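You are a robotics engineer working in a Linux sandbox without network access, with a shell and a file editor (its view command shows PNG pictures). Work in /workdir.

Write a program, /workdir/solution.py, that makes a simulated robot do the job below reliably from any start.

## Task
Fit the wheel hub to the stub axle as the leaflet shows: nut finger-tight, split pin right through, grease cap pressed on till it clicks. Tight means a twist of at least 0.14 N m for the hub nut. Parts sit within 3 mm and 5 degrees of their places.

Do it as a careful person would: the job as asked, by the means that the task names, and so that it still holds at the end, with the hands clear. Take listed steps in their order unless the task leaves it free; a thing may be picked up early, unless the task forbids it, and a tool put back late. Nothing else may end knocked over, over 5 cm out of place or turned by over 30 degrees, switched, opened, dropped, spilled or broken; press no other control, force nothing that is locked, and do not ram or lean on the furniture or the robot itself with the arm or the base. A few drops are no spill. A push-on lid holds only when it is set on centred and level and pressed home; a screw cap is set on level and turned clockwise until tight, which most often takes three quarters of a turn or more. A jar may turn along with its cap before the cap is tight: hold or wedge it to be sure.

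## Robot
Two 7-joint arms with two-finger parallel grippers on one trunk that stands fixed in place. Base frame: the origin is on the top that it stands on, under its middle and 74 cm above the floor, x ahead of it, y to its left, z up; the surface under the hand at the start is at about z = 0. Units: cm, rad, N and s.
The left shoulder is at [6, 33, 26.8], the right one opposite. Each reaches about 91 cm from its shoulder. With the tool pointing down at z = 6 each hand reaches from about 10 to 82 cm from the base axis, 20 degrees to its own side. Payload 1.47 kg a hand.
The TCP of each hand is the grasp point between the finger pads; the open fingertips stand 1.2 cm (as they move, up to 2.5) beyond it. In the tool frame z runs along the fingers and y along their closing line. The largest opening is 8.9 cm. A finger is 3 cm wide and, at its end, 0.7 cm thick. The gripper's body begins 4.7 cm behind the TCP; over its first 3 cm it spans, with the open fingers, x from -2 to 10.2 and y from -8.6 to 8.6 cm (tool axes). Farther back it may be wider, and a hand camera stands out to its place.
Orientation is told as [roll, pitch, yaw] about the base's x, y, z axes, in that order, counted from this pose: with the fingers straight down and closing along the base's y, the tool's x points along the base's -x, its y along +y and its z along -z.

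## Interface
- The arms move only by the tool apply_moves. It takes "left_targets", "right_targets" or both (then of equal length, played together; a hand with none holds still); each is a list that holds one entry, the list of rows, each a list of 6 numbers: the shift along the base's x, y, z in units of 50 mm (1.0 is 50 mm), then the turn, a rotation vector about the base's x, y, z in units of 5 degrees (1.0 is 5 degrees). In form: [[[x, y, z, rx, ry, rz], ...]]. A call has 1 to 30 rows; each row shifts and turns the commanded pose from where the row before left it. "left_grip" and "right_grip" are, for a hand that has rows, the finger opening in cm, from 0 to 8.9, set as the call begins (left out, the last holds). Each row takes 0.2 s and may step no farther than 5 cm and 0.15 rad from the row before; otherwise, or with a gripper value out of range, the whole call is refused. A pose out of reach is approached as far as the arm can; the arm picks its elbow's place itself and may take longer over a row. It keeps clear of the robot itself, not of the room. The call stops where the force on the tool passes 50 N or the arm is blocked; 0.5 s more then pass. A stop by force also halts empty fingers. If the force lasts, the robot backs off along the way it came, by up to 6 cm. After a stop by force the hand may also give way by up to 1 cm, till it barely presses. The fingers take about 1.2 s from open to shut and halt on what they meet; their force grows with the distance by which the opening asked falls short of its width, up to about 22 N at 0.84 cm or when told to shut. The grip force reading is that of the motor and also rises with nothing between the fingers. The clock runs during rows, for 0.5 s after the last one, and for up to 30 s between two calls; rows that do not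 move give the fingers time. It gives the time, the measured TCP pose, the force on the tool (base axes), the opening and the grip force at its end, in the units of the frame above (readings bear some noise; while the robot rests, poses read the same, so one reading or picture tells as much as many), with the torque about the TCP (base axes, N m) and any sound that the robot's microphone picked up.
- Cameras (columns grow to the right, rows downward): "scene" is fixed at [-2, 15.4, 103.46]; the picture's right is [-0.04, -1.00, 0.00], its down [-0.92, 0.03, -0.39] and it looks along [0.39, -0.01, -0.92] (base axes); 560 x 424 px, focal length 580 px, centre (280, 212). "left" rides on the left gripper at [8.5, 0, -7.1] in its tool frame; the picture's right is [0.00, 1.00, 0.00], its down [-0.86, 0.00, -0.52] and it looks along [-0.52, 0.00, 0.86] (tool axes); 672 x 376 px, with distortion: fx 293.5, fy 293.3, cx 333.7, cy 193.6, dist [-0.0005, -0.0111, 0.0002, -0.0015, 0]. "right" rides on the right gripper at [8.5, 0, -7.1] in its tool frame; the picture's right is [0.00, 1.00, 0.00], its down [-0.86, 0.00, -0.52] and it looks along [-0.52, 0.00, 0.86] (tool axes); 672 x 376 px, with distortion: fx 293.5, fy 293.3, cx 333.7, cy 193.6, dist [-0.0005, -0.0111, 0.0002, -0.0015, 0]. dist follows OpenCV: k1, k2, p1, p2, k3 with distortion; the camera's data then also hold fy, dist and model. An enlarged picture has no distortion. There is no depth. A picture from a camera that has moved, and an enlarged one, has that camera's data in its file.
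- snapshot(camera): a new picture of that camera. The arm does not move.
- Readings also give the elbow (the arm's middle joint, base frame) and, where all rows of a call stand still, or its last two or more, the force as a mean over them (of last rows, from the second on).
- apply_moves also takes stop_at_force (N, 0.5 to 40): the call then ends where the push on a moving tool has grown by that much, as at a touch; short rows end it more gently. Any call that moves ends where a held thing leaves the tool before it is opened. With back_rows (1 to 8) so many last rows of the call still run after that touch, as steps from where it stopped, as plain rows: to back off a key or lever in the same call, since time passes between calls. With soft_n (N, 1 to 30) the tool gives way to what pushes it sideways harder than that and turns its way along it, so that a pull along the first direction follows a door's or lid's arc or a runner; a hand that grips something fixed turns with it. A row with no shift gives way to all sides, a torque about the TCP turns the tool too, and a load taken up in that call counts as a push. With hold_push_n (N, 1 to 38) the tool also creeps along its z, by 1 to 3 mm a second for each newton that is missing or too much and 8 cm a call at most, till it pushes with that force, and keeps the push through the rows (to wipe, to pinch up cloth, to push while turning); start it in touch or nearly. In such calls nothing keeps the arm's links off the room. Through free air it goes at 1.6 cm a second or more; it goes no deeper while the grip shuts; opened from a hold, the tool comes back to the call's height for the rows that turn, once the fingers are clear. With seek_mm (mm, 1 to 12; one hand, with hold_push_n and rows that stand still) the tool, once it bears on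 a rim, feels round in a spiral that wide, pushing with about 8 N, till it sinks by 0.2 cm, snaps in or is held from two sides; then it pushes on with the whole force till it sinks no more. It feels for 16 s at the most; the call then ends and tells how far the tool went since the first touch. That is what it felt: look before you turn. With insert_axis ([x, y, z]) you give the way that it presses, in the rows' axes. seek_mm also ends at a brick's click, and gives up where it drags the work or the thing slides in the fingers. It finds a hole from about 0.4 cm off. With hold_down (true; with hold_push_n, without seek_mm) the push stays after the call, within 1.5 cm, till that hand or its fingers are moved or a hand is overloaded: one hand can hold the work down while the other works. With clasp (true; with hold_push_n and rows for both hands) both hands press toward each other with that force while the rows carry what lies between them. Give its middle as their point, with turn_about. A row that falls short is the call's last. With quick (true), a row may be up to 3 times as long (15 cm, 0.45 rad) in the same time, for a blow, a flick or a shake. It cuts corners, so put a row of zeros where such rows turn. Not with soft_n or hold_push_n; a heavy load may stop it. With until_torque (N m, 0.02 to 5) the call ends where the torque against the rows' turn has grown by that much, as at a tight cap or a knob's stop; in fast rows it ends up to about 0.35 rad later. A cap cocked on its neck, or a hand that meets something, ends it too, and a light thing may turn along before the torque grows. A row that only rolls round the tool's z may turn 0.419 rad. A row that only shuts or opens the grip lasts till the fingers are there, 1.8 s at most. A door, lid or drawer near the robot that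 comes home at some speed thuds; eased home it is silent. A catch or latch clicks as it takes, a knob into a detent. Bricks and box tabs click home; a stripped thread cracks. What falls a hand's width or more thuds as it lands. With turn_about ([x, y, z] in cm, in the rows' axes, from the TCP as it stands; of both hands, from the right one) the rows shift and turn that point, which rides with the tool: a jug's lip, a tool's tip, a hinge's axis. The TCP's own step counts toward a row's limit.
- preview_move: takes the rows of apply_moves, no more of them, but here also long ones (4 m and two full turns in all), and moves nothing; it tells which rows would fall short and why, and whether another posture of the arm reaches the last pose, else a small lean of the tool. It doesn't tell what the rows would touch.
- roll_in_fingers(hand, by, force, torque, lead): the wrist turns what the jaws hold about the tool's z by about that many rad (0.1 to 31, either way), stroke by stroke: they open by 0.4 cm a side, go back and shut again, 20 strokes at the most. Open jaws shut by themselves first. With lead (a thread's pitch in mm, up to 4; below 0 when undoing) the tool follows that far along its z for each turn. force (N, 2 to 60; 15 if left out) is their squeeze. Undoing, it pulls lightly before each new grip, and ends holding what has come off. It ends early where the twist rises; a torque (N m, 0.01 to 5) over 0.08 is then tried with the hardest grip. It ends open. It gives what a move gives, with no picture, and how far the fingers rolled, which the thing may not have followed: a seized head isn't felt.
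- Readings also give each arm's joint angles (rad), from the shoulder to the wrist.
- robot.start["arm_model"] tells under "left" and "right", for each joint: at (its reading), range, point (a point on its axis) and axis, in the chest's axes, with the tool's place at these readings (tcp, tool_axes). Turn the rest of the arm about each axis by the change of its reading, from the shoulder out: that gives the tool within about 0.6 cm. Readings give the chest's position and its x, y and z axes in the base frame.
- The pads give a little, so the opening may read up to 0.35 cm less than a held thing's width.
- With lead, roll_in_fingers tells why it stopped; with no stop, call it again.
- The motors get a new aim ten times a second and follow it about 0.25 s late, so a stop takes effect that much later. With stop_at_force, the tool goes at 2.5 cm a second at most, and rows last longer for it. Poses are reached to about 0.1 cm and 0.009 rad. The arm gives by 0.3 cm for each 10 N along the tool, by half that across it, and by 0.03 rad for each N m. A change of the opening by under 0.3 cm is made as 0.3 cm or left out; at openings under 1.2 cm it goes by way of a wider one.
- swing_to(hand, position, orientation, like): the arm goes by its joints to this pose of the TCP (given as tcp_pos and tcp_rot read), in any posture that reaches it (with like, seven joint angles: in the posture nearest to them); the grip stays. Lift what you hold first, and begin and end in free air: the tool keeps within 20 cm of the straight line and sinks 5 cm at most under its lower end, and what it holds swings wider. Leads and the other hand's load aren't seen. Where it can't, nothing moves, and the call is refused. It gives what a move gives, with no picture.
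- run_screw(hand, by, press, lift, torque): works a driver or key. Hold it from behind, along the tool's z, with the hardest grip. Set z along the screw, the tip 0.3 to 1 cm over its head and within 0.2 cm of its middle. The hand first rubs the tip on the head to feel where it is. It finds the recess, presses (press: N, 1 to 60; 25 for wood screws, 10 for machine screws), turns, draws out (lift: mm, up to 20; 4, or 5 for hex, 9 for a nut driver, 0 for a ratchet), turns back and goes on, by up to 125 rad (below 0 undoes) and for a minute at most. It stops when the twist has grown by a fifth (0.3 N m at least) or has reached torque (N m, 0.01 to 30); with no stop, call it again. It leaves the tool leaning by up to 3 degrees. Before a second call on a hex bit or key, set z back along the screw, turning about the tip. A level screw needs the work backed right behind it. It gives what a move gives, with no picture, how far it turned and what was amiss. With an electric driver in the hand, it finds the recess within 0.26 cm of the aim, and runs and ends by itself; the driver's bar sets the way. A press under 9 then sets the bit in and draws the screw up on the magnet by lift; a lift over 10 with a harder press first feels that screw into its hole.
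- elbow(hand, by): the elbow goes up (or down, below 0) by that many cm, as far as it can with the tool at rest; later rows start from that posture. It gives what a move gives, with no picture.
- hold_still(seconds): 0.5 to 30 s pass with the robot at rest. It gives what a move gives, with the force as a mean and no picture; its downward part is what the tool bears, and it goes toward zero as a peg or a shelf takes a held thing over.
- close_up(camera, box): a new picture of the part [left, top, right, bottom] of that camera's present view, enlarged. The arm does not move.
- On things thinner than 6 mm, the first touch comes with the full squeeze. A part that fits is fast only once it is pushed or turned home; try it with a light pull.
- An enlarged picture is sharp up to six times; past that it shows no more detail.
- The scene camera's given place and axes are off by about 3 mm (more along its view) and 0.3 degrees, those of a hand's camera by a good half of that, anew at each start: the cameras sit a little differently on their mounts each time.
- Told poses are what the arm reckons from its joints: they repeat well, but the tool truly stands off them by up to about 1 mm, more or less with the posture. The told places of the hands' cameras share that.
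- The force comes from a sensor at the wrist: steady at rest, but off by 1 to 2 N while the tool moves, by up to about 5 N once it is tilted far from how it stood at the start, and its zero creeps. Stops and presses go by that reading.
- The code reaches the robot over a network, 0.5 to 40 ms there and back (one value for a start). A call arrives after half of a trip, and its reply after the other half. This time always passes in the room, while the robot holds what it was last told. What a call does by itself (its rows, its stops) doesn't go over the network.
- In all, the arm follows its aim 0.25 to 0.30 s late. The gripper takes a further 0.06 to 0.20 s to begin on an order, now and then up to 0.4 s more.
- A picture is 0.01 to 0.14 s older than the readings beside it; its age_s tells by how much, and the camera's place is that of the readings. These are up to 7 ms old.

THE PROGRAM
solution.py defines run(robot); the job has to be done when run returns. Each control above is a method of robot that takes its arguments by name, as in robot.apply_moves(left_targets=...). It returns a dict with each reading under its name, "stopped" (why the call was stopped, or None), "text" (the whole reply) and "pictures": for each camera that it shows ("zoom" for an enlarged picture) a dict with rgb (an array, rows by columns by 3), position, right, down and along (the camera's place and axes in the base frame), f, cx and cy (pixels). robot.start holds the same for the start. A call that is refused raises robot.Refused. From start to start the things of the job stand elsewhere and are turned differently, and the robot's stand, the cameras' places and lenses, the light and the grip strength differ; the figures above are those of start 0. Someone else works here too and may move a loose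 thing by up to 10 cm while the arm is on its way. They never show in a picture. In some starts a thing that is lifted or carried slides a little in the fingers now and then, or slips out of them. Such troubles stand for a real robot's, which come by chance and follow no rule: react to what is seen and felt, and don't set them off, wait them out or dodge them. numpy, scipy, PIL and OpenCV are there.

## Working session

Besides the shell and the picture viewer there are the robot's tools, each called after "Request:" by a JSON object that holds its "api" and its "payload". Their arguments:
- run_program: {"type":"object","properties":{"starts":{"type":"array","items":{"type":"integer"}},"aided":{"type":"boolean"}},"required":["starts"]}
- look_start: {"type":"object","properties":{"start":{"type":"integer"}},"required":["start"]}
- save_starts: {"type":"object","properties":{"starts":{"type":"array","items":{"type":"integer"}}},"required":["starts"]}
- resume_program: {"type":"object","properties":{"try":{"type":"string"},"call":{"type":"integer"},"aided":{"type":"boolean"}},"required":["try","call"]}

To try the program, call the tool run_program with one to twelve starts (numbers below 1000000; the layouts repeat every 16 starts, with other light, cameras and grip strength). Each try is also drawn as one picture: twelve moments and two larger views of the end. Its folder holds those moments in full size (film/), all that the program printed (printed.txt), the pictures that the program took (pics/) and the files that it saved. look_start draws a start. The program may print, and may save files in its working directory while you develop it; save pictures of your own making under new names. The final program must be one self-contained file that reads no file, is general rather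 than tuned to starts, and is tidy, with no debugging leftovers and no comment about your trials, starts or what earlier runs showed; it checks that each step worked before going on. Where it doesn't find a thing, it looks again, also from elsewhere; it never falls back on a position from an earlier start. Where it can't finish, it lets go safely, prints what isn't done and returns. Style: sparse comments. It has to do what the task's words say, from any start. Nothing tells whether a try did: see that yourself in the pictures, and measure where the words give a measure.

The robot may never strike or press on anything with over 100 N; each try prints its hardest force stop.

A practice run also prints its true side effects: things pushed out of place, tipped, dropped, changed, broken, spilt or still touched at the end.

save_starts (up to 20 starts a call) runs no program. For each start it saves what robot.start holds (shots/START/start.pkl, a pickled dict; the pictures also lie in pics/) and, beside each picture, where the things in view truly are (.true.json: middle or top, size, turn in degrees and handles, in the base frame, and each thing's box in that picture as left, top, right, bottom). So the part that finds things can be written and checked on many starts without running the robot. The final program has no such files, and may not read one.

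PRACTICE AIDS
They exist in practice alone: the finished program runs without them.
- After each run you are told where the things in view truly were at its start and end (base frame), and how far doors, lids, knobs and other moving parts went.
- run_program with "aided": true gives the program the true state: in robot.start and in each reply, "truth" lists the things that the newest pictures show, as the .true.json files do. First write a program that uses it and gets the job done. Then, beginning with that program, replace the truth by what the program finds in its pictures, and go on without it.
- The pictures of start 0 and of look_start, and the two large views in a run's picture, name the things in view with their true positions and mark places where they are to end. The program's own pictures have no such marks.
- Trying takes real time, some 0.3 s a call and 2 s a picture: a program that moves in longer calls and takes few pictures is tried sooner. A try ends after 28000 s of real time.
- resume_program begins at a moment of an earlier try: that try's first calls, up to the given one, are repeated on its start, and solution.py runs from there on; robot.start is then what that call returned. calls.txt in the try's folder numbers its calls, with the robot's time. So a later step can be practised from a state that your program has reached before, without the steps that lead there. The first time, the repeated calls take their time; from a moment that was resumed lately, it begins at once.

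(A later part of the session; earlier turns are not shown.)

```bash
cd /workdir && cat src/f_arm.py; cat src/g_bench.py
```

```text
# ---------------------------------------------------------------- the arms

ROW_SHIFT, ROW_TURN = 5.0, np.radians(5)
SHOULDER_HEIGHT, WRIST_BACK, WRIST_OFFSET, WRIST_RANGE = 26.8, 24.7, 7.6, 2.9
UPPER_ARM, FOREARM = np.array([29.3, 5.25]), np.array([34.25, 7.75])
STRETCH, LINK_RADIUS, ELBOW_FOLDED = (10.5, 63.5), 5.5, 3.12
WIDE_OPEN, MILD_LEAN = 8.9, 0.4


def steps_between(start, start_axes, end, end_axes, step):
    shift, turn = end - start, turn_between(start_axes, end_axes)
    count = int(max(1, np.ceil(np.linalg.norm(shift) / step), np.ceil(np.linalg.norm(turn) / 0.14)))
    return [np.r_[shift, turn] / count] * count


class Arm:
    """One arm with its camera. It keeps track of the commanded pose, which the rows build on."""

    def __init__(self, robot, side):
        self.robot, self.side = robot, side
        self.base = np.array([6.0, 33.0 if side == "left" else -33.0, 0.0])
        self.column = column(self.base, 6.8, SHOULDER_HEIGHT + 6)
        self.mirror = np.array([-1, 1, -1, 1, -1, 1, -1]) if side == "left" else np.ones(7)
        self.readings = robot.start
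        self.aim, self.aim_axes = self.position, self.axes
        self.lens = robot.start["pictures"][side]
        place, axes = camera_pose(self.lens)
        self.mount = self.axes.T @ (place - self.position), self.axes.T @ axes
        self.mount_error = np.zeros(6)
        self.bench = bench_tint(self.lens["rgb"])
        self.home = self.base + 25 * heading(bearing(self.position - self.base)) + 60 * UP
        self.axle, self.clicks = None, 0

    def reading(self, name):
        return np.array(self.readings[f"{self.side}_{name}"], float)

    @property
    def position(self):
        return self.reading("tcp_pos")

    @property
    def axes(self):
        return Rotation.from_euler("xyz", self.reading("tcp_rot")).as_matrix() @ TOOL_DOWN

    @property
    def opening(self):
        return float(self.reading("opening"))

    @property
    def stopped(self):
        return self.readings.get("stopped")

    def play(self, steps, grip=None, **options):
        """Plays steps (shift in cm, turn in rad); tells whether they ran through."""
        if grip is not None:
            options[f"{self.side}_grip"] = float(np.clip(grip, 0, WIDE_OPEN))
        for first in range(0, len(steps), 30):
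            part = np.array(steps[first:first + 30], float)
            rows = (part / np.repeat([ROW_SHIFT, ROW_TURN], 3)).tolist()
            self.readings = self.robot.apply_moves(**{f"{self.side}_targets": [rows]}, **options)
            self.clicks += any(sound in self.readings["text"] for sound in ("snap", "click"))
            start, shift = self.aim, part[:, :3].sum(0)
            self.aim = start + shift
            for step in part:
                self.aim_axes = turned(step[3:]) @ self.aim_axes
            if self.stopped or "hold_push_n" in options or not self.at(self.aim, self.aim_axes, 0.5):
                if "on the row's line" in (self.stopped or "") and shift.any():
                    self.aim = start + shift * ((self.position - start) @ shift) / (shift @ shift)
                if not self.at(self.aim, self.aim_axes, 0.25):
                    self.aim = self.position
                if not self.at(self.position, self.aim_axes, 0.25):
                    self.aim_axes = self.axes
                if "left the tool" in (self.stopped or ""):
                    raise Dropped("a part slipped out of the fingers")
                return False
        return True

    def at(self, position, axes, within):
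        turn = np.linalg.norm(turn_between(self.axes, axes))
        return np.linalg.norm(self.position - position) < within and turn < within / 12

    def move(self, position=None, axes=None, grip=None, step=3.0, **options):
        """Goes in a straight line; tells whether it got there."""
        end = self.aim if position is None else position, self.aim_axes if axes is None else axes
        return self.play(steps_between(self.aim, self.aim_axes, *end, step), grip, **options)

    def trim(self):
        """In free air: makes up for what the measured pose lacks of the aim; tells whether it is there."""
        position, axes = self.aim, self.aim_axes
        if self.at(position, axes, 0.07):
            return True
        self.aim, self.aim_axes = self.position, self.axes
        return self.move(position, axes)

    def shift(self, by, **options):
        return self.move(self.aim + by, **options)

    def roll(self, angle, step=0.4, rise=0.0, **options):
        count = int(max(1, np.ceil(abs(angle) / step)))
        return self.play([np.array([0, 0, rise, 0, 0, angle]) / count] * count, **options)

    def grip(self, opening):
        self.play([np.zeros(6)], opening)

    def polar(self, position, axes):
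        """A pose as the wrist's azimuth, distance and height about the arm's base, its roll and the tool's lean."""
        wrist = position - WRIST_BACK * axes[:, 2] - self.base
        yaw, lean = yaw_and_lean(axes)
        return np.array([bearing(wrist), flat(wrist), wrist[2], wrap(bearing(wrist) - yaw - PI), lean])

    def from_polar(self, azimuth, distance, height, roll, lean):
        axes = tool_axes(azimuth - roll - PI, lean)
        return self.base + distance * heading(azimuth) + height * UP + WRIST_BACK * axes[:, 2], axes

    def posture(self, position, axes):
        """Joint angles for the pose with the arm in one upright plane, points along the arm, and its stretch."""
        down = axes[:, 2]
        hand = position - WRIST_BACK * down - self.base
        a, b = np.linalg.norm(UPPER_ARM), np.linalg.norm(FOREARM)
        offset = unit(np.cross(down, np.cross(heading(bearing(hand)), down)))
        for _ in range(6):
            wrist = hand - WRIST_OFFSET * offset
            ahead, out, up = heading(bearing(wrist)), flat(wrist), wrist[2] - SHOULDER_HEIGHT
            stretch = np.hypot(out, up)
            d = np.clip(stretch, b - a + 0.1, a + b - 0.1)
            rake = np.arctan2(out, up) - np.arccos((a * a + d * d - b * b) / (2 * a * d))
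            shoulder = rake - bearing(UPPER_ARM)
            elbow = np.arccos((a * a + b * b - d * d) / (2 * a * b)) - bearing(UPPER_ARM) - bearing(FOREARM)
            forearm = ahead * np.sin(elbow - shoulder) - UP * np.cos(elbow - shoulder)
            offset = unit(offset + 0.9 * unit(forearm - (forearm @ down) * down))
        roll = self.polar(position, axes)[3]
        joints = np.array([bearing(wrist), shoulder, 0, PI - elbow,
                           angle_about(forearm, np.cross(UP, ahead), np.cross(offset, down)),
                           np.arctan2(forearm @ offset, forearm @ down),
                           roll + wrap(angle_about(down, offset, axes[:, 0]) - roll)])
        root = SHOULDER_HEIGHT * UP
        corners = np.array([root, root + a * (np.cos(rake) * UP + np.sin(rake) * ahead), wrist, hand])
        links = self.base + np.linspace(corners[:-1], corners[1:], 8).reshape(-1, 3)
        return joints * self.mirror, links, stretch * (1 if hand @ ahead > 0 else -1)

    def can_take(self, position, axes):
        """Whether the pose is in reach, with the wrist off its stops and not stretched out straight."""
        joints, _, stretch = self.posture(position, axes)
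        roll = max(abs(joints[6]), abs(self.polar(position, axes)[3]))
        return STRETCH[0] < stretch < STRETCH[1] and roll <= WRIST_RANGE and abs(joints[4]) < 1.4 and joints[5] > 0.15

    def strain(self, position, axes):
        """What speaks against the posture: a wrist stretched out straight, an elbow folded tight."""
        joints = self.posture(position, axes)[0]
        leans = flat(axes[:, 2]) > 0.05
        return 5 * max(0, 0.55 - joints[5]) * leans + 3 * max(0, joints[3] - 2.88) + 25 * max(0, joints[3] - ELBOW_FOLDED)

    def clearance(self, position, axes, points, solids):
        """The least gap between the solids and the arm, or the points that ride with its tool."""
        joints, links, _ = self.posture(position, axes)
        gap = min(clearance(position + points @ axes.T, solids + [self.column]), clearance(links, solids) - LINK_RADIUS)
        if joints[3] > ELBOW_FOLDED:
            swung_out = np.array([self.base + turned(UP * turn) @ (links[1] - self.base) for turn in (-0.8, -0.4, 0.4, 0.8)])
            gap = min(gap, clearance(swung_out, solids) - LINK_RADIUS - 3)
        return gap

    def solids(self):
        """This arm as something that the other has to keep clear of."""
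        return [column(self.base, 12.5, 60), column(self.position, 11.0, 110, self.position[2] - 3)]

    def arc(self, position, axes, height, radius):
        """Poses round the arm's base, at that height and within the radius, that end over the given pose."""
        (yaw, lean), (end_yaw, end_lean) = yaw_and_lean(self.aim_axes), yaw_and_lean(axes)
        stops = [self.polar(at_height(place, height), tool_axes(*angles)) for place, angles in (
            (self.aim, (yaw, lean)), (self.aim, (yaw, np.clip(lean, -MILD_LEAN, MILD_LEAN))),
            (position, (end_yaw, np.clip(end_lean, -MILD_LEAN, MILD_LEAN))), (position, (end_yaw, end_lean)))]
        stops[2:2] = [np.minimum(stop, [np.inf, radius, np.inf, np.inf, np.inf]) for stop in stops[1:3]]
        way = [stops[0]]
        for start, end in zip(stops, stops[1:]):
            change = np.abs(end - start)
            turn = abs((end - start) @ [1, 0, 0, -1, 0]) + change[4]
            length = np.hypot(change[0] * max(start[1], end[1]), change[1])
            way += list(np.linspace(start, end, int(np.ceil(max(length / 3.5, turn / 0.13) - 1e-3)) + 1)[1:])
        way = np.array(way + [stops[-1]] * (len(way) == 1))
        ceiling = SHOULDER_HEIGHT + np.sqrt(np.maximum((STRETCH[1] - 1) ** 2 - (way[:, 1] - WRIST_OFFSET) ** 2, 0))
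        ends = [self.polar(self.aim, self.aim_axes)[2], self.polar(position, axes)[2]]
        way[:, 2] = np.minimum(way[:, 2], np.maximum(ceiling, min(ends)))
        return [self.from_polar(*values) for values in way]

    def follow(self, poses, **options):
        poses = [(self.aim, self.aim_axes)] + poses
        return self.play([step for a, b in zip(poses, poses[1:]) for step in steps_between(*a, *b, 4.5)], **options)

    def swing(self, position, axes):
        """Goes there by the joints, ending with the arm in one upright plane; tells whether it got there."""
        try:
            self.readings = self.robot.swing_to(
                hand=self.side, position=position.tolist(), like=self.posture(position, axes)[0].tolist(),
                orientation=Rotation.from_matrix(axes @ TOOL_DOWN).as_euler("xyz").tolist())
        except self.robot.Refused:
            return False
        there = self.at(position, axes, 0.4)
        self.aim, self.aim_axes = (position, axes) if there else (self.position, self.axes)
        return there and not self.stopped

    def straighten(self):
        """Brings the elbow back into the arm's plane and the wrist off its stop, where they have strayed."""
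        pose = self.polar(self.aim, self.aim_axes)
        strays = np.abs(self.reading("joint angles") - self.posture(self.aim, self.aim_axes)[0])
        if abs(pose[4]) < MILD_LEAN + 0.05 and (strays[2] > 0.2 or strays[6] > 0.5):
            pose[3] = np.clip(pose[3], -WRIST_RANGE, WRIST_RANGE)
            self.swing(*self.from_polar(*pose))

    def outward_yaw(self, point):
        """The yaw that puts the camera on the far side of the point, with the wrist in the middle of its range."""
        return bearing(point - self.base) + PI

    def holding(self):
        return self.opening > 0.12 and self.reading("finger_force") > 1.0

    def view(self, picture):
        pose = self.position + self.axes @ self.mount[0], self.axes @ self.mount[1]
        return View(picture, pose, self.mount_error, self.bench)

    def snapshot(self):
        return self.view(self.robot.snapshot(camera=self.side)["pictures"][self.side])

    def close_up(self, point, half):
        """An enlarged picture that shows at least half cm round the point."""
        whole = self.view(self.lens)
        halves = whole.size / 2 * np.clip(half * whole.scale(point) / (whole.size[1] / 2), 1 / 6, 1)
        middle = np.clip(whole.project(point), halves, whole.size - halves)
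        box = np.round(np.r_[middle - halves, middle + halves]).astype(int).tolist()
        return self.view(self.robot.close_up(camera=self.side, box=box)["pictures"]["zoom"])


# ---------------------------------------------------------------- getting about and finding things

class Bench:
    """What is known of the bench, and the ways of the arms over it."""

    def __init__(self, robot):
        self.arms = [Arm(robot, side) for side in ("left", "right")]
        self.axle, self.hole = None, 0.0
        self.room, self.stack, self.rest = [CAMERA_MAST], [], []
        self.rest_pose, self.bare_spots = None, []
        self.loose, self.to_fit, self.fitted = {}, list(ORDER), []
        self.load = np.zeros((0, 3))

    def other(self, arm):
        return self.arms[arm is self.arms[0]]

    def loose_solids(self, without=None, under=np.inf):
        things = [thing for thing in self.loose.values() if thing is not without and thing.foot[2] < under]
        return [solid for thing in things for solid in solids_of(thing)]

    def obstacles(self, arm, without=None):
        rest = self.rest if without is None or without.foot[2] < RIB_TOP / 2 else []
        return self.room + self.stack + self.loose_solids(without) + rest + self.other(arm).solids()

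    def travel(self, position, axes, grip=None):
        """Goes to a height where the way is clear, round to the pose, and down on it."""
        arm = self.arm
        solids = self.obstacles(arm)
        points = np.vstack([hand_points([arm.opening, grip or arm.opening]), self.load])
        for _ in range(2):
            gap, way = self.plan_way(position, axes, points, solids)
            if gap + 0.3 < min(0.6, *(arm.clearance(*pose, points, solids) for pose in (way[0], (position, axes)))):
                break
            there = abs(way[0][0][2] - arm.aim[2]) < 0.1 or arm.move(at_height(arm.aim, way[0][0][2]))
            if there and arm.follow(way[1:], grip=grip):
                arm.straighten()
                if arm.at(position, axes, 0.07) or arm.move(position, axes) and arm.trim():
                    return
            self.get_free()
        raise HeldUp(f"the {arm.side} arm was held up on its way")

    def plan_way(self, position, axes, points, solids):
        arm = self.arm
        level, best = max(arm.aim[2], position[2]), (-np.inf, None)
        heights = np.r_[np.arange(level, max(level + 1, 42), 3.0), np.arange(level - 3, 14, -3.0)]
        for radius, height in product((np.inf, 45, 28), heights):
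            way = arm.arc(position, axes, height, radius)
            gap = min(arm.clearance(*pose, points, solids) for pose in way[int(height >= level):])
            if gap > best[0] + 0.2:
                best = gap, way
            if gap > 1.5:
                break
        return best

    def get_free(self):
        """After a hold-up: rises, draws away from the other arm, sets the tool more upright and the arm in its plane."""
        arm = self.arm
        yaw, lean = yaw_and_lean(arm.aim_axes)
        arm.move(at_height(arm.aim, max(arm.aim[2], min(arm.aim[2] + 6, 24))), tool_axes(yaw, np.clip(lean, -0.2, 0.2)))
        away = at_height(arm.aim - self.other(arm).base, 0)
        if flat(away) < 25:
            arm.shift(10 * unit(away) + max(0, 22 - arm.aim[2]) * UP, stop_at_force=10)
        pose = arm.polar(arm.aim, tool_axes(*np.clip(yaw_and_lean(arm.aim_axes), [-9, -0.2], [9, 0.2])))
        pose[3] = np.clip(pose[3], -WRIST_RANGE + 0.2, WRIST_RANGE - 0.2)
        arm.swing(*arm.from_polar(*pose))

    def park(self):
        self.travel(self.arm.home, tool_axes(self.arm.outward_yaw(self.arm.home)))

    def use(self, arm):
        """Hands the work over to that arm."""
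        if arm is not self.arm:
            self.park()
            self.arm = arm
        if arm.axle is None:
            arm.straighten()
            self.calibrate()

    def find_fixtures(self):
        """Draws both arms back, then finds the axle, the leaflet and the wall."""
        for arm in self.arms:
            arm.move(arm.home)
        views = []
        for yaw, lean in ((0, 0), (0, -0.3), (0.6, -0.1), (-0.6, -0.1)):
            for arm in self.arms:
                if views[1:] and not arm.move(arm.home, tool_axes(yaw, lean)):
                    arm.swing(arm.home, tool_axes(yaw, lean))
                views.append(arm.snapshot())
            if self.find_axle(views[-2:]) and self.find_leaflet(views):
                break
        else:
            raise Trouble("the stub axle and its leaflet were not found")
        spots = lattice(np.array([42.0, 0, 0]), (32, 72), 4.0)
        around = spots[:, None] + circles([(4, 0, 0)], count=8).points
        self.bare_spots = spots[np.any([view.lookup(view.bare, around).mean(1) > 0.7 for view in views], axis=0)]
        before = self.axle + 10 * heading(self.hole + PI / 2)
        self.arm = min(self.arms, key=lambda arm: flat(before - arm.base))
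        self.use(self.arm)

    def find_axle(self, views):
        for guess in plate_candidates(views):
            if self.axle is None:
                _, arm = max(zip(views, self.arms), key=lambda pair: pair[0].prospect(guess))
                foot, hole, quality = fit_axle(arm.close_up(guess + 5 * UP, 11), guess)
                if quality > 0.5:
                    self.axle, self.hole = foot, hole
        return self.axle is not None

    def find_leaflet(self, views):
        """Also settles the way of the pin: from the right, as one faces the leaflet."""
        middle, facing, quality = fit_leaflet(views, self.axle)
        if quality < 0.12:
            return False
        self.hole = facing - PI / 2 + wrap(self.hole - facing + PI / 2, PI)
        out = heading(self.hole + PI / 2)
        back_edge = min(np.percentile(view.onto(np.argwhere(view.bare)[:, ::-1], 0) @ out, 0.5) for view in views[:2])
        wall = np.clip(back_edge, middle @ out - 20, middle @ out - LEAFLET_HALF_DEPTH)
        self.room += [leaflet_solid(middle, facing), Solid(out[None], np.array([wall + 1]))]
        return True

    def calibrate(self):
        """Looks at the axle from several sides to learn where it is for this arm and how the camera sits."""
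        arm, views = self.arm, []
        for roll, height in ((0.0, 23), (1.9, 17.5), (0.8, 22), (0.0, 17.5), (-1.9, 17.5), (-0.8, 22)):
            self.travel(self.axle + height * UP, tool_axes(arm.outward_yaw(self.axle) - roll), WIDE_OPEN)
            views.append(arm.close_up(self.axle + 8 * UP, 5.5))
        covered_by = [(radius, thing.foot[2] + z, side) for thing in self.fitted if thing.kind is not PIN
                      for radius, z, side in thing.kind.rims][-4:]
        axle = adjust(views, self.axle, self.hole, covered_by)[1]
        axle[2] = self.touch(axle + AXLE_TOP * UP) - AXLE_TOP
        arm.mount_error, arm.axle, turn = adjust(views, axle, self.hole, covered_by)
        self.axle, self.hole = at_height(arm.axle, 0), self.hole + turn
        self.stack[:4] = [upright(self.axle, [6.0] * 4, 1.2, yaw=self.hole),
                          upright(self.axle, [4.6, 5.0] * 2, 4.3, yaw=self.hole),
                          column(self.axle, 1.4, 9.0), column(self.axle, 0.9, AXLE_TOP)]
        arm.shift(3 * UP, grip=WIDE_OPEN)

    def touch(self, point):
        """The height at which the shut fingertips meet something at about that point."""
        arm = self.arm
        yaw = yaw_and_lean(arm.aim_axes)[0]
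        arm.move(at_height(point, max(arm.aim[2], point[2] + 5)), tool_axes(yaw))
        arm.grip(0)
        arm.move(point + (tip_reach(0) + 0.7) * UP)
        if arm.shift(-1.4 * UP, step=0.1, stop_at_force=2.5):
            raise Trouble("nothing was felt under the fingertips")
        return arm.position[2] - tip_reach(0)

    def viewpoints(self, near):
        """Places to look from: over where a thing was, over the axle, then along the bench with either arm."""
        along, out = heading(self.hole), heading(self.hole + PI / 2)
        first = self.arm
        if near is not None:
            for height, roll in product((27, 19), (0.0, 2.0, -2.0)):
                yaw = first.outward_yaw(near) - roll
                yield first, at_height(near - 0.18 * height * heading(yaw), height), tool_axes(yaw)
        for arm in (first, self.other(first)):
            for aside, ahead in ((0, 0), (22, 8), (-22, 8), (42, 10), (-42, 10)):
                place = self.axle + aside * along + ahead * out
                for roll in (-2.36, -0.79, 0.79, 2.36):
                    yield arm, place + 33 * UP, tool_axes(arm.outward_yaw(place) - roll)

    def tour(self, near):
        """Takes a hand to one viewpoint after another."""
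        points = hand_points([WIDE_OPEN])
        for arm, position, axes in self.viewpoints(near):
            if arm.can_take(position, axes) and arm.clearance(position, axes, points, self.obstacles(arm)) > 1:
                try:
                    self.use(arm)
                    self.travel(position, axes, WIDE_OPEN)
                except Trouble:
                    continue
                yield

    def find_parts(self):
        for _ in self.tour(None):
            self.look_round()
            if len(self.loose) == len(ORDER):
                break

    def odd_patches(self, also_known):
        known = self.room[:-1] + MAST_FITTINGS + self.stack + self.loose_solids() + also_known
        return unexplained(self.arm.snapshot(), known + [arm.column for arm in self.arms])

    def look_round(self):
        """Takes a close look at everything in view that is not known yet."""
        for middle, size in self.odd_patches(self.rest if WASHER in self.loose and PIN in self.loose else []):
            view = self.arm.close_up(middle, size + 2.5)
            self.note_rest(view)
            things = [recognise(view, kind, middle, size + 1.5) for kind in self.to_fit]
            taken = []
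            for thing in sorted(things, key=lambda thing: -thing.quality):
                taken_up = any(flat(thing.middle - other.middle) < max(thing.radius, other.radius) for other in taken)
                if thing.quality > 0.42 and not taken_up:
                    taken.append(thing)
                    self.note(thing)

    def note(self, thing):
        for other in list(self.loose.values()):
            if other.kind is not thing.kind and flat(thing.middle - other.middle) < max(thing.radius, other.radius):
                if other.quality > thing.quality:
                    return
                del self.loose[other.kind]
        if thing.kind not in self.loose or thing.quality > self.loose[thing.kind].quality - 0.15:
            self.loose[thing.kind] = thing

    def note_rest(self, view):
        blue = ndimage.binary_opening(view.blue, iterations=2)
        if blue.sum() > 500:
            places = view.onto(np.argwhere(blue)[::5, ::-1], 0.6)
            middle, sides, degrees = cv2.minAreaRect(places[:, :2].astype(np.float32))
            if 9 < max(sides) < 12:
                middle, yaw = at_height(middle, 0), np.radians(degrees) + PI / 2 * (sides[1] > sides[0])
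                self.rest, self.rest_pose = [upright(middle, [4.9, 2.3] * 2, RIB_TOP, yaw=yaw)], (middle, heading(yaw))
```

```bash
cd /workdir && cat src/a_geom.py; cat src/c_parts.py; cat dev/log.py; cat dev/ring.py
```

```text
"""Fits a wheel hub to a stub axle. Units: cm, rad, N."""
from contextlib import suppress
from dataclasses import dataclass, replace
from functools import partial
from itertools import product

import cv2
import numpy as np
from scipy import ndimage
from scipy.optimize import least_squares
from scipy.spatial import ConvexHull
from scipy.spatial.transform import Rotation

PI = np.pi
UP = np.array([0.0, 0.0, 1.0])
TOOL_DOWN = np.diag([-1.0, 1.0, -1.0])


class Trouble(Exception):
    """A step did not work."""


class Dropped(Trouble):
    """A part has left the hand."""


class HeldUp(Trouble):
    """An arm did not get where it was sent."""


class Lost(Trouble):
    """A part is nowhere to be seen, or out of the hands' reach."""


# ---------------------------------------------------------------- geometry

def wrap(angle, period=2 * PI):
    return (angle + period / 2) % period - period / 2


def heading(angle):
    return np.array([np.cos(angle), np.sin(angle), 0.0])


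def bearing(vector):
    return float(np.arctan2(vector[1], vector[0]))


def flat(vector):
    return float(np.hypot(vector[0], vector[1]))


def unit(vector):
    return vector / (np.linalg.norm(vector) + 1e-9)


def angle_about(axis, start, end):
    return float(np.arctan2(axis @ np.cross(start, end), start @ end))


def at_height(point, z):
    return np.array([point[0], point[1], z], float)


def turned(vector):
    return Rotation.from_rotvec(vector).as_matrix()


def turn_between(start, end):
    return Rotation.from_matrix(end @ start.T).as_rotvec()


def tool_axes(yaw, lean=0.0):
    """Fingers down, the camera looking along yaw; a lean above 0 lowers the camera's side."""
    return turned(UP * yaw) @ turned([0.0, -lean, 0.0]) @ TOOL_DOWN


def yaw_and_lean(axes):
    yaw = bearing(axes[:, 1]) - PI / 2
    return yaw, float(np.arctan2(axes[:, 2] @ heading(yaw), -axes[2, 2]))


def tip_reach(opening):
    """How far the fingertips stand beyond the TCP."""
    return np.sqrt(5.5 ** 2 - (opening / 2 - 0.9) ** 2) - 2.98




# ---------------------------------------------------------------- the parts

@dataclass(eq=False)
class Kind:
    """A part. Radii and heights are taken from the middle of its foot."""
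    name: str
    profile: list                   # outer corners (radius, height)
    rims: list                      # round edges, as circles() takes them
    face: list                      # circles (radius, height) on its upper side
    colour: tuple                   # bounds of that side's two tints and of its brightness
    width: float                    # where the fingers take it
    tips: tuple                     # between which heights the fingertips may lie
    seat: float                     # height of its foot on the axle
    astride: float = 2.3            # opening at which the fingertips pass the axle and land on its top
    marks: Outline = None           # edges that show how it is turned
    period: float = 0.0             # turn after which it looks the same
    squeeze: float = 0.0            # opening that is asked for to hold it
    flanks: Outline = None          # straight edges that show from their own side only
    waist: float = 0.0              # height at which it is taken when it lies askew
    on_side: float = PI / 2         # its tilt when it lies on its side
    underside: list = None          # circles (radius, height) on its lower side, where that differs from the upper

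    @property
    def radius(self):
        return max(radius for radius, _ in self.profile)

    @property
    def height(self):
        return max(z for _, z in self.profile)

    @property
    def centre(self):
        return np.array([EYE_TO_MIDDLE * (self is PIN), 0, self.height / 2])

    @property
    def hull(self):
        points = circles([(radius, z, 0) for radius, z in self.profile], count=16).points
        return np.vstack([points, LEGS.points[::6]]) if self is PIN else points

    def outline(self, view, foot, axes=np.eye(3)):
        facing = bearing((view.place - foot) @ axes)
        outline = circles(self.rims, facing)
        if self.flanks:
            outline += self.flanks.pick(np.cross(UP, self.flanks.tangents) @ heading(facing) > 0.3)
        return outline + self.marks if self.marks else outline


def bevelled(inner, outer, z):
    """The edges of a flat ring-shaped face with bevels on both sides."""
    return [(inner, z, 0), (outer, z, 0), (inner - 0.05, z - 0.05, -1), (outer + 0.045, z - 0.045, 1)]


def polygon(corners):
    return list(zip(corners, np.roll(corners, 1, 0)))


def repeated(outline, count):
    turns = [turned(UP * 2 * PI * k / count) for k in range(count)]
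    return Outline(np.vstack([outline.points @ t.T for t in turns]), np.vstack([outline.tangents @ t.T for t in turns]))


STUD_CIRCLE, STUD_TOP = 4.85, 5.3
STUD = circles([(0.5, STUD_TOP, 0)], count=16)
STUDS = repeated(Outline(STUD.points + STUD_CIRCLE * heading(PI / 4), STUD.tangents), 4)
FLATS = repeated(segments([[(-0.58, 1.13, 1.0), (0.58, 1.13, 1.0)]]), 6)
FLANKS = repeated(segments([[(-0.62, 1.2, z), (0.62, 1.2, z)] for z in (0.93, 0.07)]), 6)
POSTS = repeated(segments(polygon([(x, y, 1.7) for x, y in ((-0.19, 0.9), (0.19, 0.9), (0.19, 1.09), (-0.19, 1.09))])), 6)
LEGS = segments([[(0.55, side, 0.15), (3.45, side, 0.15)] for side in (-0.15, 0.15)], 0.08)
STEEL, BLACK = ((-0.15, -0.15, 0.5), (0.12, 0.4, 9)), ((-0.15, -0.2, 0), (0.18, 0.25, 0.85))
BRASS, BROWN = ((-0.3, -0.1, 0.5), (0.1, 1.3, 9)), ((-0.6, 0, 0.2), (-0.15, 0.4, 1.0))
ORANGE = (-1, 0.4, 0.4), (-0.2, 1.5, 9)

SEAL = Kind("grease seal", [(2.8, 0), (2.8, 0.7)], bevelled(2.2, 2.75, 0.7) + [(2.8, 0.03, 1), (2.14, 0.03, -1)],
            [(2.47, 0.7)], BROWN, width=5.6, tips=(0, 0.3), seat=4.2, astride=4.5, squeeze=4.0, waist=0.35)
LARGE = Kind("large bearing", [(2.45, 0), (2.06, 1.5)], bevelled(1.42, 2.02, 1.5) + [(1.67, 1.5, 0)],
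             [(1.85, 1.5)], BRASS, width=4.8, tips=(0, 0.3), seat=5.0,
             waist=0.1, on_side=1.82, underside=[(1.38, 0), (1.96, 0)])
SPACER = Kind("bearing spacer", [(1.71, 0), (1.71, 2.3)], bevelled(1.43, 1.67, 2.3) + [(1.71, 0.03, 1)],
              [(1.55, 2.3)], BLACK, width=3.4, tips=(0.5, 1.5), seat=6.5, waist=1.15)
HUB = Kind("wheel hub", [(2.9, 0), (2.9, 2.55), (5.7, 2.55), (5.7, 3.15), (2.58, 3.15), (2.58, 5.4)],
           [(2.06, 5.4, 0), (2.49, 5.4, 0), (2.58, 5.3, 1), (5.68, 3.15, 0)],
           [(2.28, 5.4), (5.4, 3.15)], STEEL, width=5.16, tips=(3.35, 4.0), seat=5.05, astride=4.1,
           marks=STUDS, period=PI / 2, waist=4.4, underside=[(2.5, 0)])
SMALL = Kind("small bearing", [(1.6, 0), (2.0, 1.4)], bevelled(1.02, 1.94, 1.4) + [(1.56, 1.4, 0)],
             [(1.75, 1.4)], BRASS, width=4.0, tips=(0.45, 1.0), seat=8.8,
             waist=1.3, on_side=1.3, underside=[(1.0, 0), (1.3, 0)])
WASHER = Kind("thrust washer", [(1.8, 0), (1.8, 0.5)], bevelled(0.9, 1.75, 0.5),
              [(1.1, 0.5), (1.55, 0.5)], STEEL, width=3.6, tips=(0.07, 0.27), seat=10.2, waist=0.25)
NUT = Kind("hub nut", [(1.39, 0), (1.39, 1.0)], [(0.825, 1.0, 0)],
           [(0.98, 1.0)], STEEL, width=2.4, tips=(0.1, 0.65), seat=11.6, astride=1.9,
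           marks=FLATS, period=PI / 3, flanks=FLANKS, waist=0.5)
LOCK = Kind("nut lock", [(1.66, 0), (1.66, 0.87), (1.1, 0.87), (1.1, 1.7)],
            [(0.88, 0.87, 0), (1.59, 0.87, 0), (1.65, 0.03, 1)],
            [(1.38, 0.87)], BRASS, width=3.3, tips=(0.1, 0.55), seat=11.0, marks=POSTS, period=PI / 3,
            waist=0.45, underside=[(1.48, 0), (0.88, 0.72)])
PIN = Kind("split pin", [(0.52, 0), (0.52, 0.3)], [(0.5, 0.15, 0), (0.25, 0.15, 0)],
           [(0.38, 0.2)], STEEL, width=1.0, tips=(0, 0.06), seat=12.05, marks=LEGS, period=2 * PI, waist=0.15)
RING = Kind("centring ring", [(2.95, 0), (2.95, 1.0)], bevelled(2.68, 2.9, 1.0) + [(2.95, 0.03, 1)],
            [(2.79, 1.0)], ORANGE, width=5.9, tips=(0.1, 0.55), seat=8.15, astride=5.45, waist=0.5)
CAP = Kind("grease cap", [(2.8, 0), (2.8, 0.85), (2.42, 0.85), (2.42, 3.56), (2.08, 3.9)],
           [(2.08, 3.9, 0), (2.4, 3.56, 1), (2.78, 0.85, 1)],
           [(0.7, 3.9), (1.7, 3.9)], STEEL, width=4.85, tips=(1.5, 2.5), seat=9.8, astride=2.6,
           waist=0.45, on_side=1.71, underside=[(2.67, 0)])
ORDER = [SEAL, LARGE, SPACER, HUB, SMALL, WASHER, NUT, LOCK, PIN, RING, CAP]
RIB_TOP, EYE_TO_MIDDLE = 1.3, 1.55


@dataclass
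class Thing:
    kind: Kind
    foot: np.ndarray
    yaw: float = 0.0
    quality: float = 0.0
    tilt: tuple = (0.0, 0.0, 0.0)   # as a rotation vector

    @classmethod
    def posed(cls, kind, foot, axes, quality):
        level = np.cross(UP, axes[:, 2])
        tilt = np.arctan2(flat(level), axes[2, 2]) * heading(bearing(level))
        return cls(kind, foot, bearing(turned(-tilt) @ axes[:, 0]), quality, tilt)

    @property
    def axes(self):
        return turned(self.tilt) @ turned(UP * self.yaw)

    @property
    def up(self):
        return self.axes[:, 2]

    @property
    def centre(self):
        return self.foot + self.axes @ self.kind.centre

    @property
    def hull(self):
        return self.foot + self.kind.hull @ self.axes.T

    @property
    def middle(self):
        return self.foot + EYE_TO_MIDDLE * heading(self.yaw) * (self.kind is PIN)

    @property
    def radius(self):
        return self.kind.radius + EYE_TO_MIDDLE * (self.kind is PIN)


def stands_out(view, kind, feet):
    """For each of the feet, how well the part would cover what is not ground and leave the ground round it."""
    ground = view.bare | view.blue
    profile, sides = np.array(kind.profile), circles([(1, 0, 0)], count=16).points
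    away = feet.mean(0) - view.place
    outermost = (profile[:, :1] - profile[:, 1:] * (sides @ away) / away[2]).argmax(0)
    around = sides * (profile[outermost, :1] + 0.3) + profile[outermost, 1:] * UP
    face = circles([(radius, z, 0) for radius, z in kind.face], count=16).points
    covered = view.lookup(~ground, feet[:, None] + face).mean(1)
    return covered ** 2 * (0.3 + view.lookup(ground, feet[:, None] + around).mean(1))


def place_rims(view, rims, guess, span):
    """The foot of an upright round thing near the guess."""
    facing = bearing(view.place - guess)
    coarse = circles(rims, facing, 36)
    for reach, step in ((span, 0.12), (0.15, 0.04)):
        origins = lattice(guess, reach, step)
        guess = origins[search(view, coarse, origins, step * 0.6).argmax()]
    return guess


def settle(view, kind, guess, rise=0.03):
    """Fits the part to the picture, upright and near the guess; rise is how unsure its height is."""
    foot, yaw = place_rims(view, kind.rims, guess, 0.24), 0.0
    if kind.marks:
        yaws = np.arange(0, kind.period, 0.08 / np.linalg.norm(kind.marks.points[:, :2], axis=1).max())
        yaw = best_pose([view], kind.marks, foot[None], yaws, 0.06)[2]
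    outline = kind.outline(view, foot, turned(UP * yaw))
    values = fit([(view, outline)], lambda v: (foot + v[:3], turned(UP * (yaw + v[3]))),
                 [1, 1, rise, 0.2 if kind.marks else 1e-4])
    foot, yaw = foot + values[:3], yaw + values[3]
    return Thing(kind, foot, yaw, sharpness(view, outline, foot, turned(UP * yaw)))


def locate(view, kind, feet, rise=0.03):
    """The part where it fits best, with its foot at one of these places."""
    cover = stands_out(view, kind, feet)
    likely = np.argsort(-cover)[:400]
    feet, cover = feet[likely], cover[likely]
    scores = cover * search(view, circles(kind.rims, bearing(view.place - feet[0]), 36), feet, 0.1)
    things = []
    for _ in range(6 if kind is PIN else 2):
        things.append(settle(view, kind, feet[scores.argmax()], rise))
        scores[np.linalg.norm(feet - feet[scores.argmax()], axis=1) < 0.4] = 0
    for thing in things:
        thing.quality *= min(1.0, stands_out(view, kind, thing.foot[None])[0]) * (1.0 if coloured(view, thing) else 0.5)
    return max(things, key=lambda thing: thing.quality)


def coloured(view, thing):
    face = thing.foot + circles([(radius, z, 0) for radius, z in thing.kind.face], count=16).points
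    colour = [np.median(view.lookup(image, face)) for image in (view.tint[..., 0], view.tint[..., 1], view.light)]
    return np.all(np.clip(colour, *thing.kind.colour) == colour)


def on_rest(view, thing):
    return view.lookup(view.blue, thing.middle + circles([(thing.radius + 0.2, 0, 0)], count=24).points).mean() > 0.25


def recognise(view, kind, place, span, rise=0.03):
    """The part as it lies on the bench or on the parts rest, within span of the place."""
    thing = locate(view, kind, lattice(at_height(place, 0), span, 0.2), rise)
    if view.blue.mean() > 0.005:
        thing.quality *= not on_rest(view, thing)
        raised = locate(view, kind, lattice(at_height(place, RIB_TOP), span, 0.2), rise)
        if raised.quality > thing.quality and on_rest(view, raised):
            return raised
    return thing


import pickle,functools,traceback
np.set_printoptions(precision=2,suppress=True,linewidth=200)
LOG=open('log.txt','w'); JOB=[None]; VIEWS=[]; TRUE={}
def L(*a): print(f"{JOB[0].arm.readings.get('time_s',0):6.1f}" if JOB[0] else '',*a,file=LOG,flush=True)
def short(x):
    if isinstance(x,Kind): return x.name
    if isinstance(x,Thing): return f'<{x.kind.name} {x.foot} {np.degrees(x.yaw):.1f} q{x.quality:.2f}'+(f' t{np.degrees(np.linalg.norm(x.tilt)):.0f}>' if np.linalg.norm(x.tilt)>0.01 else '>')
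    if isinstance(x,Grasp): return f'<{x.arm.side}{" WALL"*x.by_wall} turn {np.degrees(x.turn):.0f} lean {x.lean} shift {x.shift}>'
    if isinstance(x,Hold): return f'<hold {x.offset} pitch {np.degrees(np.arctan2(x.axes[0,2],-x.axes[2,2])):.1f} yaw {np.degrees(np.arctan2(x.axes[1,0],-x.axes[0,0])):.1f}>'
    if isinstance(x,Reach): return f'<{x.arm and x.arm.side} {x.position} {np.degrees(yaw_and_lean(x.axes))} w{x.width:.1f} {np.array(x.stroke)[:2]}>'
    if isinstance(x,Arm): return x.side
    if isinstance(x,View): return ''
    if isinstance(x,(tuple,list)): return ' '.join(short(y) for y in x)
    if isinstance(x,float): return f'{x:.2f}'
    return str(x)
def state(a=None):
    a=a or JOB[0].arm; return f"p{a.position} F{a.reading('ft_force')} Mz{a.reading('moment')[2]} o{a.opening} g{a.reading('finger_force')}"
def true(kind):
    key={'grease seal':'seal','large bearing':'large','small bearing':'small','bearing spacer':'spacer'}.get(kind.name,kind.name)
    return ' '.join(f"TRUE {t['centre']} z{t['foot_top_z']} yaw {t['yaw']} tilt {t['tilt']}" for n,t in TRUE.items() if key in n)
def spy(owner,name,extra=None):
    f=getattr(owner,name) if owner else globals()[name]
    @functools.wraps(f)
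    def g(*a,**k):
        try: r=f(*a,**k)
        except Trouble as e:
            if not getattr(e,'told',0): L('TROUBLE in',name,':',e,state()); print('TROUBLE',JOB[0].arm.readings.get('time_s'),e); e.told=1
            raise
        if extra is not False: L(name,'->',short(r),extra(*a) if extra else '')
        return r
    setattr(owner,name,g) if owner else globals().__setitem__(name,g)
_init=Job.__init__
class Tap:
    def __init__(s,r): s.r=r; s.start=r.start; s.Refused=r.Refused; s.n=0
    def __getattr__(s,n):
        def call(**k):
            s.n+=1
            try: r=getattr(s.r,n)(**k)
            except s.Refused as e: L('   refused',n,str(e)[:200]); raise
            t=r.get('truth') or []
            for x in (t['things'] if isinstance(t,dict) else t): TRUE[x['name']]=x
            odd=[l[:150] for l in r['text'].split('\n') if any(w in l for w in('heard','out of reach','stopped','left the','slip'))]
            side='left' if 'left_targets' in k or k.get('hand')=='left' else 'right'
            if odd: L(f'   #{s.n}',n,r.get(side+'_tcp_pos'),'F',r.get(side+'_ft_force'),[o.replace('the force on the tool changed by as much as was asked','touch').split('; the comm')[0] for o in odd])
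            return r
        return call
def init(s,robot): _init(s,Tap(robot)); JOB[0]=s
Job.__init__=init
_cu=Arm.close_up
def cu(s,*a):
    v=_cu(s,*a); VIEWS.append((s.robot.n,s.bench,s.position,s.axes,s.opening,{k:x for k,x in v.__dict__.items() if k not in('tint','bare','smoothed','rgb','blue','light')})); pickle.dump(VIEWS,open('views.pkl','wb')); return v
Arm.close_up=cu
Q=[]
_rf=refine
def refine(*a,**k):
    r=_rf(*a,**k); Q.append((r[0],r[1],np.degrees(np.arccos(min(1,r[2][2,2]))))); return r
def qs():
    if not Q: return ''
    f=lambda q:f'{q[0]:.2f}{q[1]}t{q[2]:.0f}'
    s='A'+f(Q[0])+(' B'+f(max(Q[1:],key=lambda q:q[0])) if Q[1:] else ''); Q.clear(); return s
N=lambda: f'#{JOB[0].arm.robot.n}'
spy(Bench,'calibrate',lambda s:f'{s.arm.side} {s.arm.axle} {np.degrees(s.hole):.1f} {s.arm.mount_error*[1,1,1,100,100,100]}')
spy(Bench,'look_round',lambda s:f'{N()} missing {[k.name for k in s.to_fit if k not in s.loose]}')
spy(Bench,'note',lambda s,t:N()+short(t))
for n in('travel','touch'): spy(Bench,n,False)
for n in('recover','take','seize'): spy(Job,n,False)
spy(Job,'carry_to_open',lambda *a:N()); spy(Job,'plan_shove'); spy(Job,'shove',lambda *a:N()+state()); spy(Job,'track_down',lambda s,k,n,*a:N()+' '+true(k)); spy(None,'fit_stray',lambda v,k,p,sp,*a:f'{N()} n{len(v)} at {p} span {sp:.1f}')
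spy(Job,'plan_snatch'); spy(Job,'turn_up',lambda *a:N()+state()); spy(Job,'tip_rest',lambda *a:N()+state()); spy(Job,'set_down',lambda s,p,o:f'{N()} at {p} {np.degrees(yaw_and_lean(s.arm.aim_axes))}')
spy(Bench,'get_free',lambda s:state()+str(s.arm.reading('joint angles'))); spy(Job,'retake',lambda *a:state())
spy(Job,'plan_grasp'); spy(Job,'approach',lambda s,k,t:N()+' '+true(k)); spy(Job,'pick',lambda *a:state())
spy(None,'measure_hold',lambda a,v,h:f'{N()} {qs()} o{a.opening} g{a.reading("finger_force")} was {h.offset} '+true(h.kind))
spy(None,'axle_in',lambda v,a:f'from {a}')
spy(Job,'lower',lambda s,h,y:f'foot {h.foot(s.arm)-s.arm.axle} '+state())
spy(Job,'on_axle',lambda s,k,z:f'{N()} {qs()} '+true(k)); spy(Job,'nip_up',lambda *a:state()); spy(Job,'put_back',lambda s:N())
for n in('slide_on','tighten','fit_nut','fit_cap','bring','check_hold'): spy(Job,n,False)
spy(Job,'pin_in_hole',lambda s:N()+qs()+true(PIN)); spy(Job,'fit_pin',False); spy(Job,'insert_pin',lambda *a:state())
for n in('press_down','nudge','push'): spy(Job,n,lambda *a:N())
spy(Job,'fit',lambda s,k:f'======== {k.name} {N()}')

def enc(x):
    if isinstance(x,Kind): return ('@kind',x.name)
    if isinstance(x,Thing): return ('@thing',enc(x.kind),x.foot.tolist(),float(x.yaw),float(x.quality),[float(t) for t in x.tilt])
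    if isinstance(x,Solid): return ('@solid',x.normals.tolist(),x.offsets.tolist())
    if isinstance(x,np.ndarray): return ('@arr',x.tolist(),x.shape)
    if isinstance(x,dict): return ('@dict',[(enc(k),enc(v)) for k,v in x.items()])
    if isinstance(x,(list,tuple)): return ('@list',[enc(y) for y in x])
    return x.item() if isinstance(x,np.generic) else x
def dec(x):
    if not isinstance(x,tuple): return x
    t=x[0]
    if t=='@kind': return next(k for k in ORDER if k.name==x[1])
    if t=='@thing': return Thing(dec(x[1]),np.array(x[2]),*x[3:])
    if t=='@solid': return Solid(np.array(x[1]),np.array(x[2]))
    if t=='@arr': return np.array(x[1]).reshape(x[2])
    if t=='@dict': return {dec(k):dec(v) for k,v in x[1]}
    return [dec(y) for y in x[1]]
def dump(job,name):
    d={k:v for k,v in job.__dict__.items() if k not in('arms','arm')}; d['i']=job.arms.index(job.arm); d['n']=job.arm.robot.n; d['A']=[]
    for a in job.arms:
        e={k:v for k,v in a.__dict__.items() if k not in('robot','readings','lens')}; e['lens']={k:v for k,v in a.lens.items() if k!='rgb'}
        e['readings']={k:v for k,v in a.readings.items() if k not in('pictures','truth')}; d['A'].append(e)
    open(f'state_{name}.txt','w').write(repr(enc(d)))
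def restore(robot,text):
    d=dec(eval(text)); job=Job.__new__(Job); tap=Tap(robot); tap.n=d.pop('n'); job.arms=[]
    for e in d.pop('A'):
        a=Arm.__new__(Arm); a.__dict__.update(e); a.robot=tap; a.lens['rgb']=np.zeros((376,672,3),np.uint8); job.arms.append(a)
    job.arm=job.arms[d.pop('i')]; job.__dict__.update(d); JOB[0]=job; return job
_fit=Job.fit
def fit_(s,k):
    dump(s,k.name.split()[-2]+k.name.split()[-1]); L('state',k.name,N()); return _fit(s,k)
Job.fit=fit_
_run=run
def run(robot):
    try: _run(robot)
    except Exception as e:
        L('CRASH',traceback.format_exc()[-900:]); print('CRASH',repr(e)[:100])
CAP_S=[1250]
_tg=Tap.__getattr__
def tg(s,n):
    if JOB[0] and JOB[0].arm.readings.get('time_s',0)>CAP_S[0]: raise RuntimeError('time cap')
    return _tg(s,n)
Tap.__getattr__=tg
def truth_of(kind):
    key={'grease seal':'seal','large bearing':'large','small bearing':'small','bearing spacer':'spacer'}.get(kind.name,kind.name)
    return next((t for n,t in TRUE.items() if key in n),None)
def resync(job,robot):
    for a in job.arms: a.readings=robot.start; a.aim,a.aim_axes=a.position,a.axes
    CAP_S[0]=robot.start['time_s']+1500
_pw=Bench.plan_way
def pw(s,p,ax,pts,so):
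    r=_pw(s,p,ax,pts,so)
    if r[0]<0.3: L(f'tight way gap {r[0]:.1f} start {s.arm.clearance(*r[1][0],pts,so):.1f}',s.arm.side,s.arm.aim,'->',p)
    return r
Bench.plan_way=pw

def run(robot):
    job=restore(robot,STATE); resync(job,robot); arm=job.arm
    hold=job.take(RING,[]); arm=job.arm
    over=arm.axle+(AXLE_TOP+0.8)*UP
    hold,yaw=job.bring(hold,lambda _:over,dict.fromkeys(job.square_yaws(RING),0))
    for dx,dy in ((0,0),(.06,0),(0,.06),(.12,0),(0,.12),(-.12,0),(0,-.12),(.18,0),(0,.18),(0,-.18),(.25,0),(0,.25)):
        aside=dx*heading(yaw)+dy*heading(yaw+PI/2)
        position,axes=hold.tool_pose(arm.axle+aside+(RING.seat-0.3)*UP,yaw)
        arm.move(at_height(position,arm.aim[2])); o=f'{dx} {dy}:'
        for force in (4,7,10):
            arm.move(position,step=0.3,stop_at_force=force); t=truth_of(RING)
            o+=f" [{force}] z{hold.foot(arm)[2]:.2f} F{arm.reading('ft_force')}"
            if arm.position[2]<position[2]+0.5: break
        arm.close_up(arm.axle+9*UP,4); t=truth_of(RING); print(o,t['centre'],t['tilt'])
        arm.move(at_height(arm.aim,hold.tool_pose(over,yaw)[0][2]),step=0.5,stop_at_force=12)
        hold=job.line_up(hold,over,yaw)
```

```bash
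cd /workdir && ls runs/054_start113 | head -20; grep -n -i "snap\|click\|thud" runs/054_start113/calls.txt | cut -c1-260 | tail -20; tail -30 runs/054_start113/calls.txt | cut -c1-260; cat tmp/pp.py; cat tmp/ringstat.py
```

```text
calls.txt
film
film.png
pics
printed.txt
solution.py
563:563 957.3 s snapshot
567:567 966.4 s snapshot
570:570 970.6 s snapshot
575:575 976.6 s snapshot
588:588 992.4 s snapshot
622:622 1041.2 s snapshot
625:625 1045.5 s snapshot
641:641 1077.8 s snapshot
644:644 1082.3 s snapshot
647:647 1090.6 s snapshot
660:660 1105.2 s snapshot
663:663 1113.5 s snapshot
743:743 1224.6 s snapshot
831:831 1361.0 s snapshot
927:927 1503.1 s snapshot
1010:1010 1641.4 s snapshot
1108:1108 1795.0 s snapshot
1198:1198 1940.1 s snapshot
1288:1288 2077.8 s snapshot
1376:1376 2219.3 s snapshot
1389 2239.7 s close_up
1390 2254.7 s apply_moves
1391 2260.4 s apply_moves
1392 2261.6 s swing_to
1393 2263.2 s apply_moves
1394 2263.2 s close_up
1395 2264.0 s apply_moves
1396 2266.8 s apply_moves
1397 2268.8 s apply_moves
1398 2270.7 s apply_moves
1399 2272.3 s apply_moves
1400 2273.8 s apply_moves
1401 2278.2 s apply_moves
1402 2279.3 s swing_to
1403 2280.1 s apply_moves
1404 2280.1 s close_up
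1405 2281.0 s apply_moves
1406 2281.8 s apply_moves
1407 2285.5 s apply_moves
1408 2286.7 s apply_moves
1409 2288.1 s apply_moves
1410 2288.1 s close_up
1411 2289.1 s apply_moves
1412 2290.7 s apply_moves
1413 2291.5 s apply_moves
1414 2294.0 s apply_moves
1415 2295.0 s apply_moves
1416 2298.4 s apply_moves
1417 2301.0 s apply_moves
1418 2302.4 s swing_to
# pp.py run t0 t1 [every] : the program's pictures between two robot times, by order of the picture calls
import sys,glob,cv2,numpy as np
from PIL import Image
d=glob.glob(f'/workdir/runs/{sys.argv[1]}*')[0]; t0,t1=map(float,sys.argv[2:4]); ev=int(sys.argv[4]) if sys.argv[4:] else 1
calls=[l.split() for l in open(d+'/calls.txt') if 'close_up' in l or 'snapshot' in l]
fs=sorted([f for f in glob.glob(d+'/pics/*.png') if not f.split('/')[-1].startswith('000')],key=lambda f:int(f.split('/')[-1].split('_')[0]))
print(len(calls),len(fs))
ims=[]
for c,f in list((c,f) for c,f in zip(calls,fs) if t0<=float(c[1])<=t1)[::ev][:24]:
    im=np.array(Image.open(f).convert('RGB')); im=im[:,110:560] if 'zoom' in f else cv2.copyMakeBorder(cv2.resize(im,(450,252)),62,62,0,0,0)
    im=cv2.resize(im,(450,376)); cv2.putText(im,f'#{c[0]} {float(c[1]):.0f}s',(5,30),0,1.0,(255,255,0),2); ims.append(cv2.resize(im,None,fx=.55,fy=.55,interpolation=cv2.INTER_AREA))
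n=6; h,w=ims[0].shape[:2]; W=np.zeros((h*((len(ims)+n-1)//n),w*n,3),np.uint8)
for k,i in enumerate(ims): W[k//n*h:k//n*h+h,k%n*w:k%n*w+w]=i
Image.fromarray(W).save('/workdir/tmp/m.png')
import glob,re,numpy as np
rows=[]
for f in sorted(glob.glob('/workdir/runs/0[345]*/log.txt')):
    L=open(f).read().split('\n')
    try: i=next(k for k,l in enumerate(L) if 'state centring ring' in l)
    except StopIteration: continue
    j=next((k for k in range(i,len(L)) if 'fit ======== centring' in L[k] or '======== centring' in L[k]),len(L))
    seg=L[i:j]; lo=[k for k,l in enumerate(seg) if ' lower ' in l and 'foot' in l]
    if not lo: continue
    foot=np.array(re.search(r'foot \[(.*?)\]',seg[lo[0]]).group(1).split(),float)
    oa=[l for l in seg[lo[0]:] if 'on_axle' in l]
    if not oa: continue
    tr=[re.search(r'TRUE \[(.*?)\].*tilt (\d+)',l) for l in oa]
    tr=[(float(m.group(1).split(',')[2]),int(m.group(2))) for m in tr if m]
    pit=[l for l in seg[:lo[0]] if 'measure_hold' in l][-1]; pit=re.search(r'pitch (\S+)',pit).group(1)
    rows.append((np.hypot(*foot[:2]),f.split('/')[-2],foot,pit,tr))
ok=[r for r in rows if r[4] and r[4][0][0]<8.8]
print(len(rows),'ok first',len(ok), 'mean off ok',np.mean([r[0] for r in ok]))
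for r in sorted(rows,key=lambda r:r[0]):
    if not(r[4] and r[4][0][0]<8.8): print(f'{r[0]:.2f}',*r[1:])
print(np.round(sorted(r[0] for r in ok),2))
```

```bash
cd /workdir && tail -60 runs/054_start115/calls.txt | cut -c1-220; cat runs/054_start115/printed.txt
```

```text
1179 2249.1 s swing_to
1180 2250.0 s apply_moves
1181 2250.0 s snapshot
1182 2253.8 s apply_moves
1183 2254.9 s apply_moves
1184 2255.7 s apply_moves
1185 2255.7 s close_up
1186 2261.3 s apply_moves
1187 2262.4 s swing_to
1188 2262.4 s close_up
1189 2265.6 s apply_moves
1190 2266.6 s swing_to
1191 2266.7 s close_up
1192 2273.7 s apply_moves
1193 2275.1 s apply_moves
1194 2275.1 s close_up
1195 2275.2 s close_up
1196 2276.4 s apply_moves
1197 2277.8 s apply_moves
1198 2277.8 s snapshot
1199 2281.1 s apply_moves
1200 2282.2 s swing_to
1201 2283.3 s apply_moves
1202 2283.4 s close_up
1203 2288.9 s apply_moves
1204 2290.3 s swing_to
1205 2291.0 s apply_moves
1206 2291.0 s close_up
1207 2294.2 s apply_moves
1208 2295.2 s swing_to
1209 2295.2 s close_up
1210 2308.4 s apply_moves
1211 2309.8 s apply_moves
1212 2310.5 s apply_moves
1213 2317.0 s apply_moves
1214 2318.5 s apply_moves
1215 2319.3 s apply_moves
1216 2323.6 s apply_moves
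1217 2324.3 s apply_moves
1218 2326.3 s apply_moves
1219 2328.0 s apply_moves
1220 2333.2 s apply_moves
1221 2333.9 s apply_moves
1222 2334.6 s apply_moves
1223 2334.6 s snapshot
1224 2338.4 s apply_moves
1225 2339.6 s swing_to
1226 2340.7 s apply_moves
1227 2341.5 s apply_moves
1228 2341.5 s close_up
1229 2347.1 s apply_moves
1230 2348.4 s swing_to
1231 2348.4 s close_up
1232 2351.6 s apply_moves
1233 2352.6 s swing_to
1234 2352.7 s close_up
1235 2360.0 s apply_moves
1236 2363.3 s apply_moves
1237 2366.1 s apply_moves
1238 2367.6 s swing_to
Stopped: there is no room to take the split pin. Not fitted: split pin, centring ring, grease cap.
```

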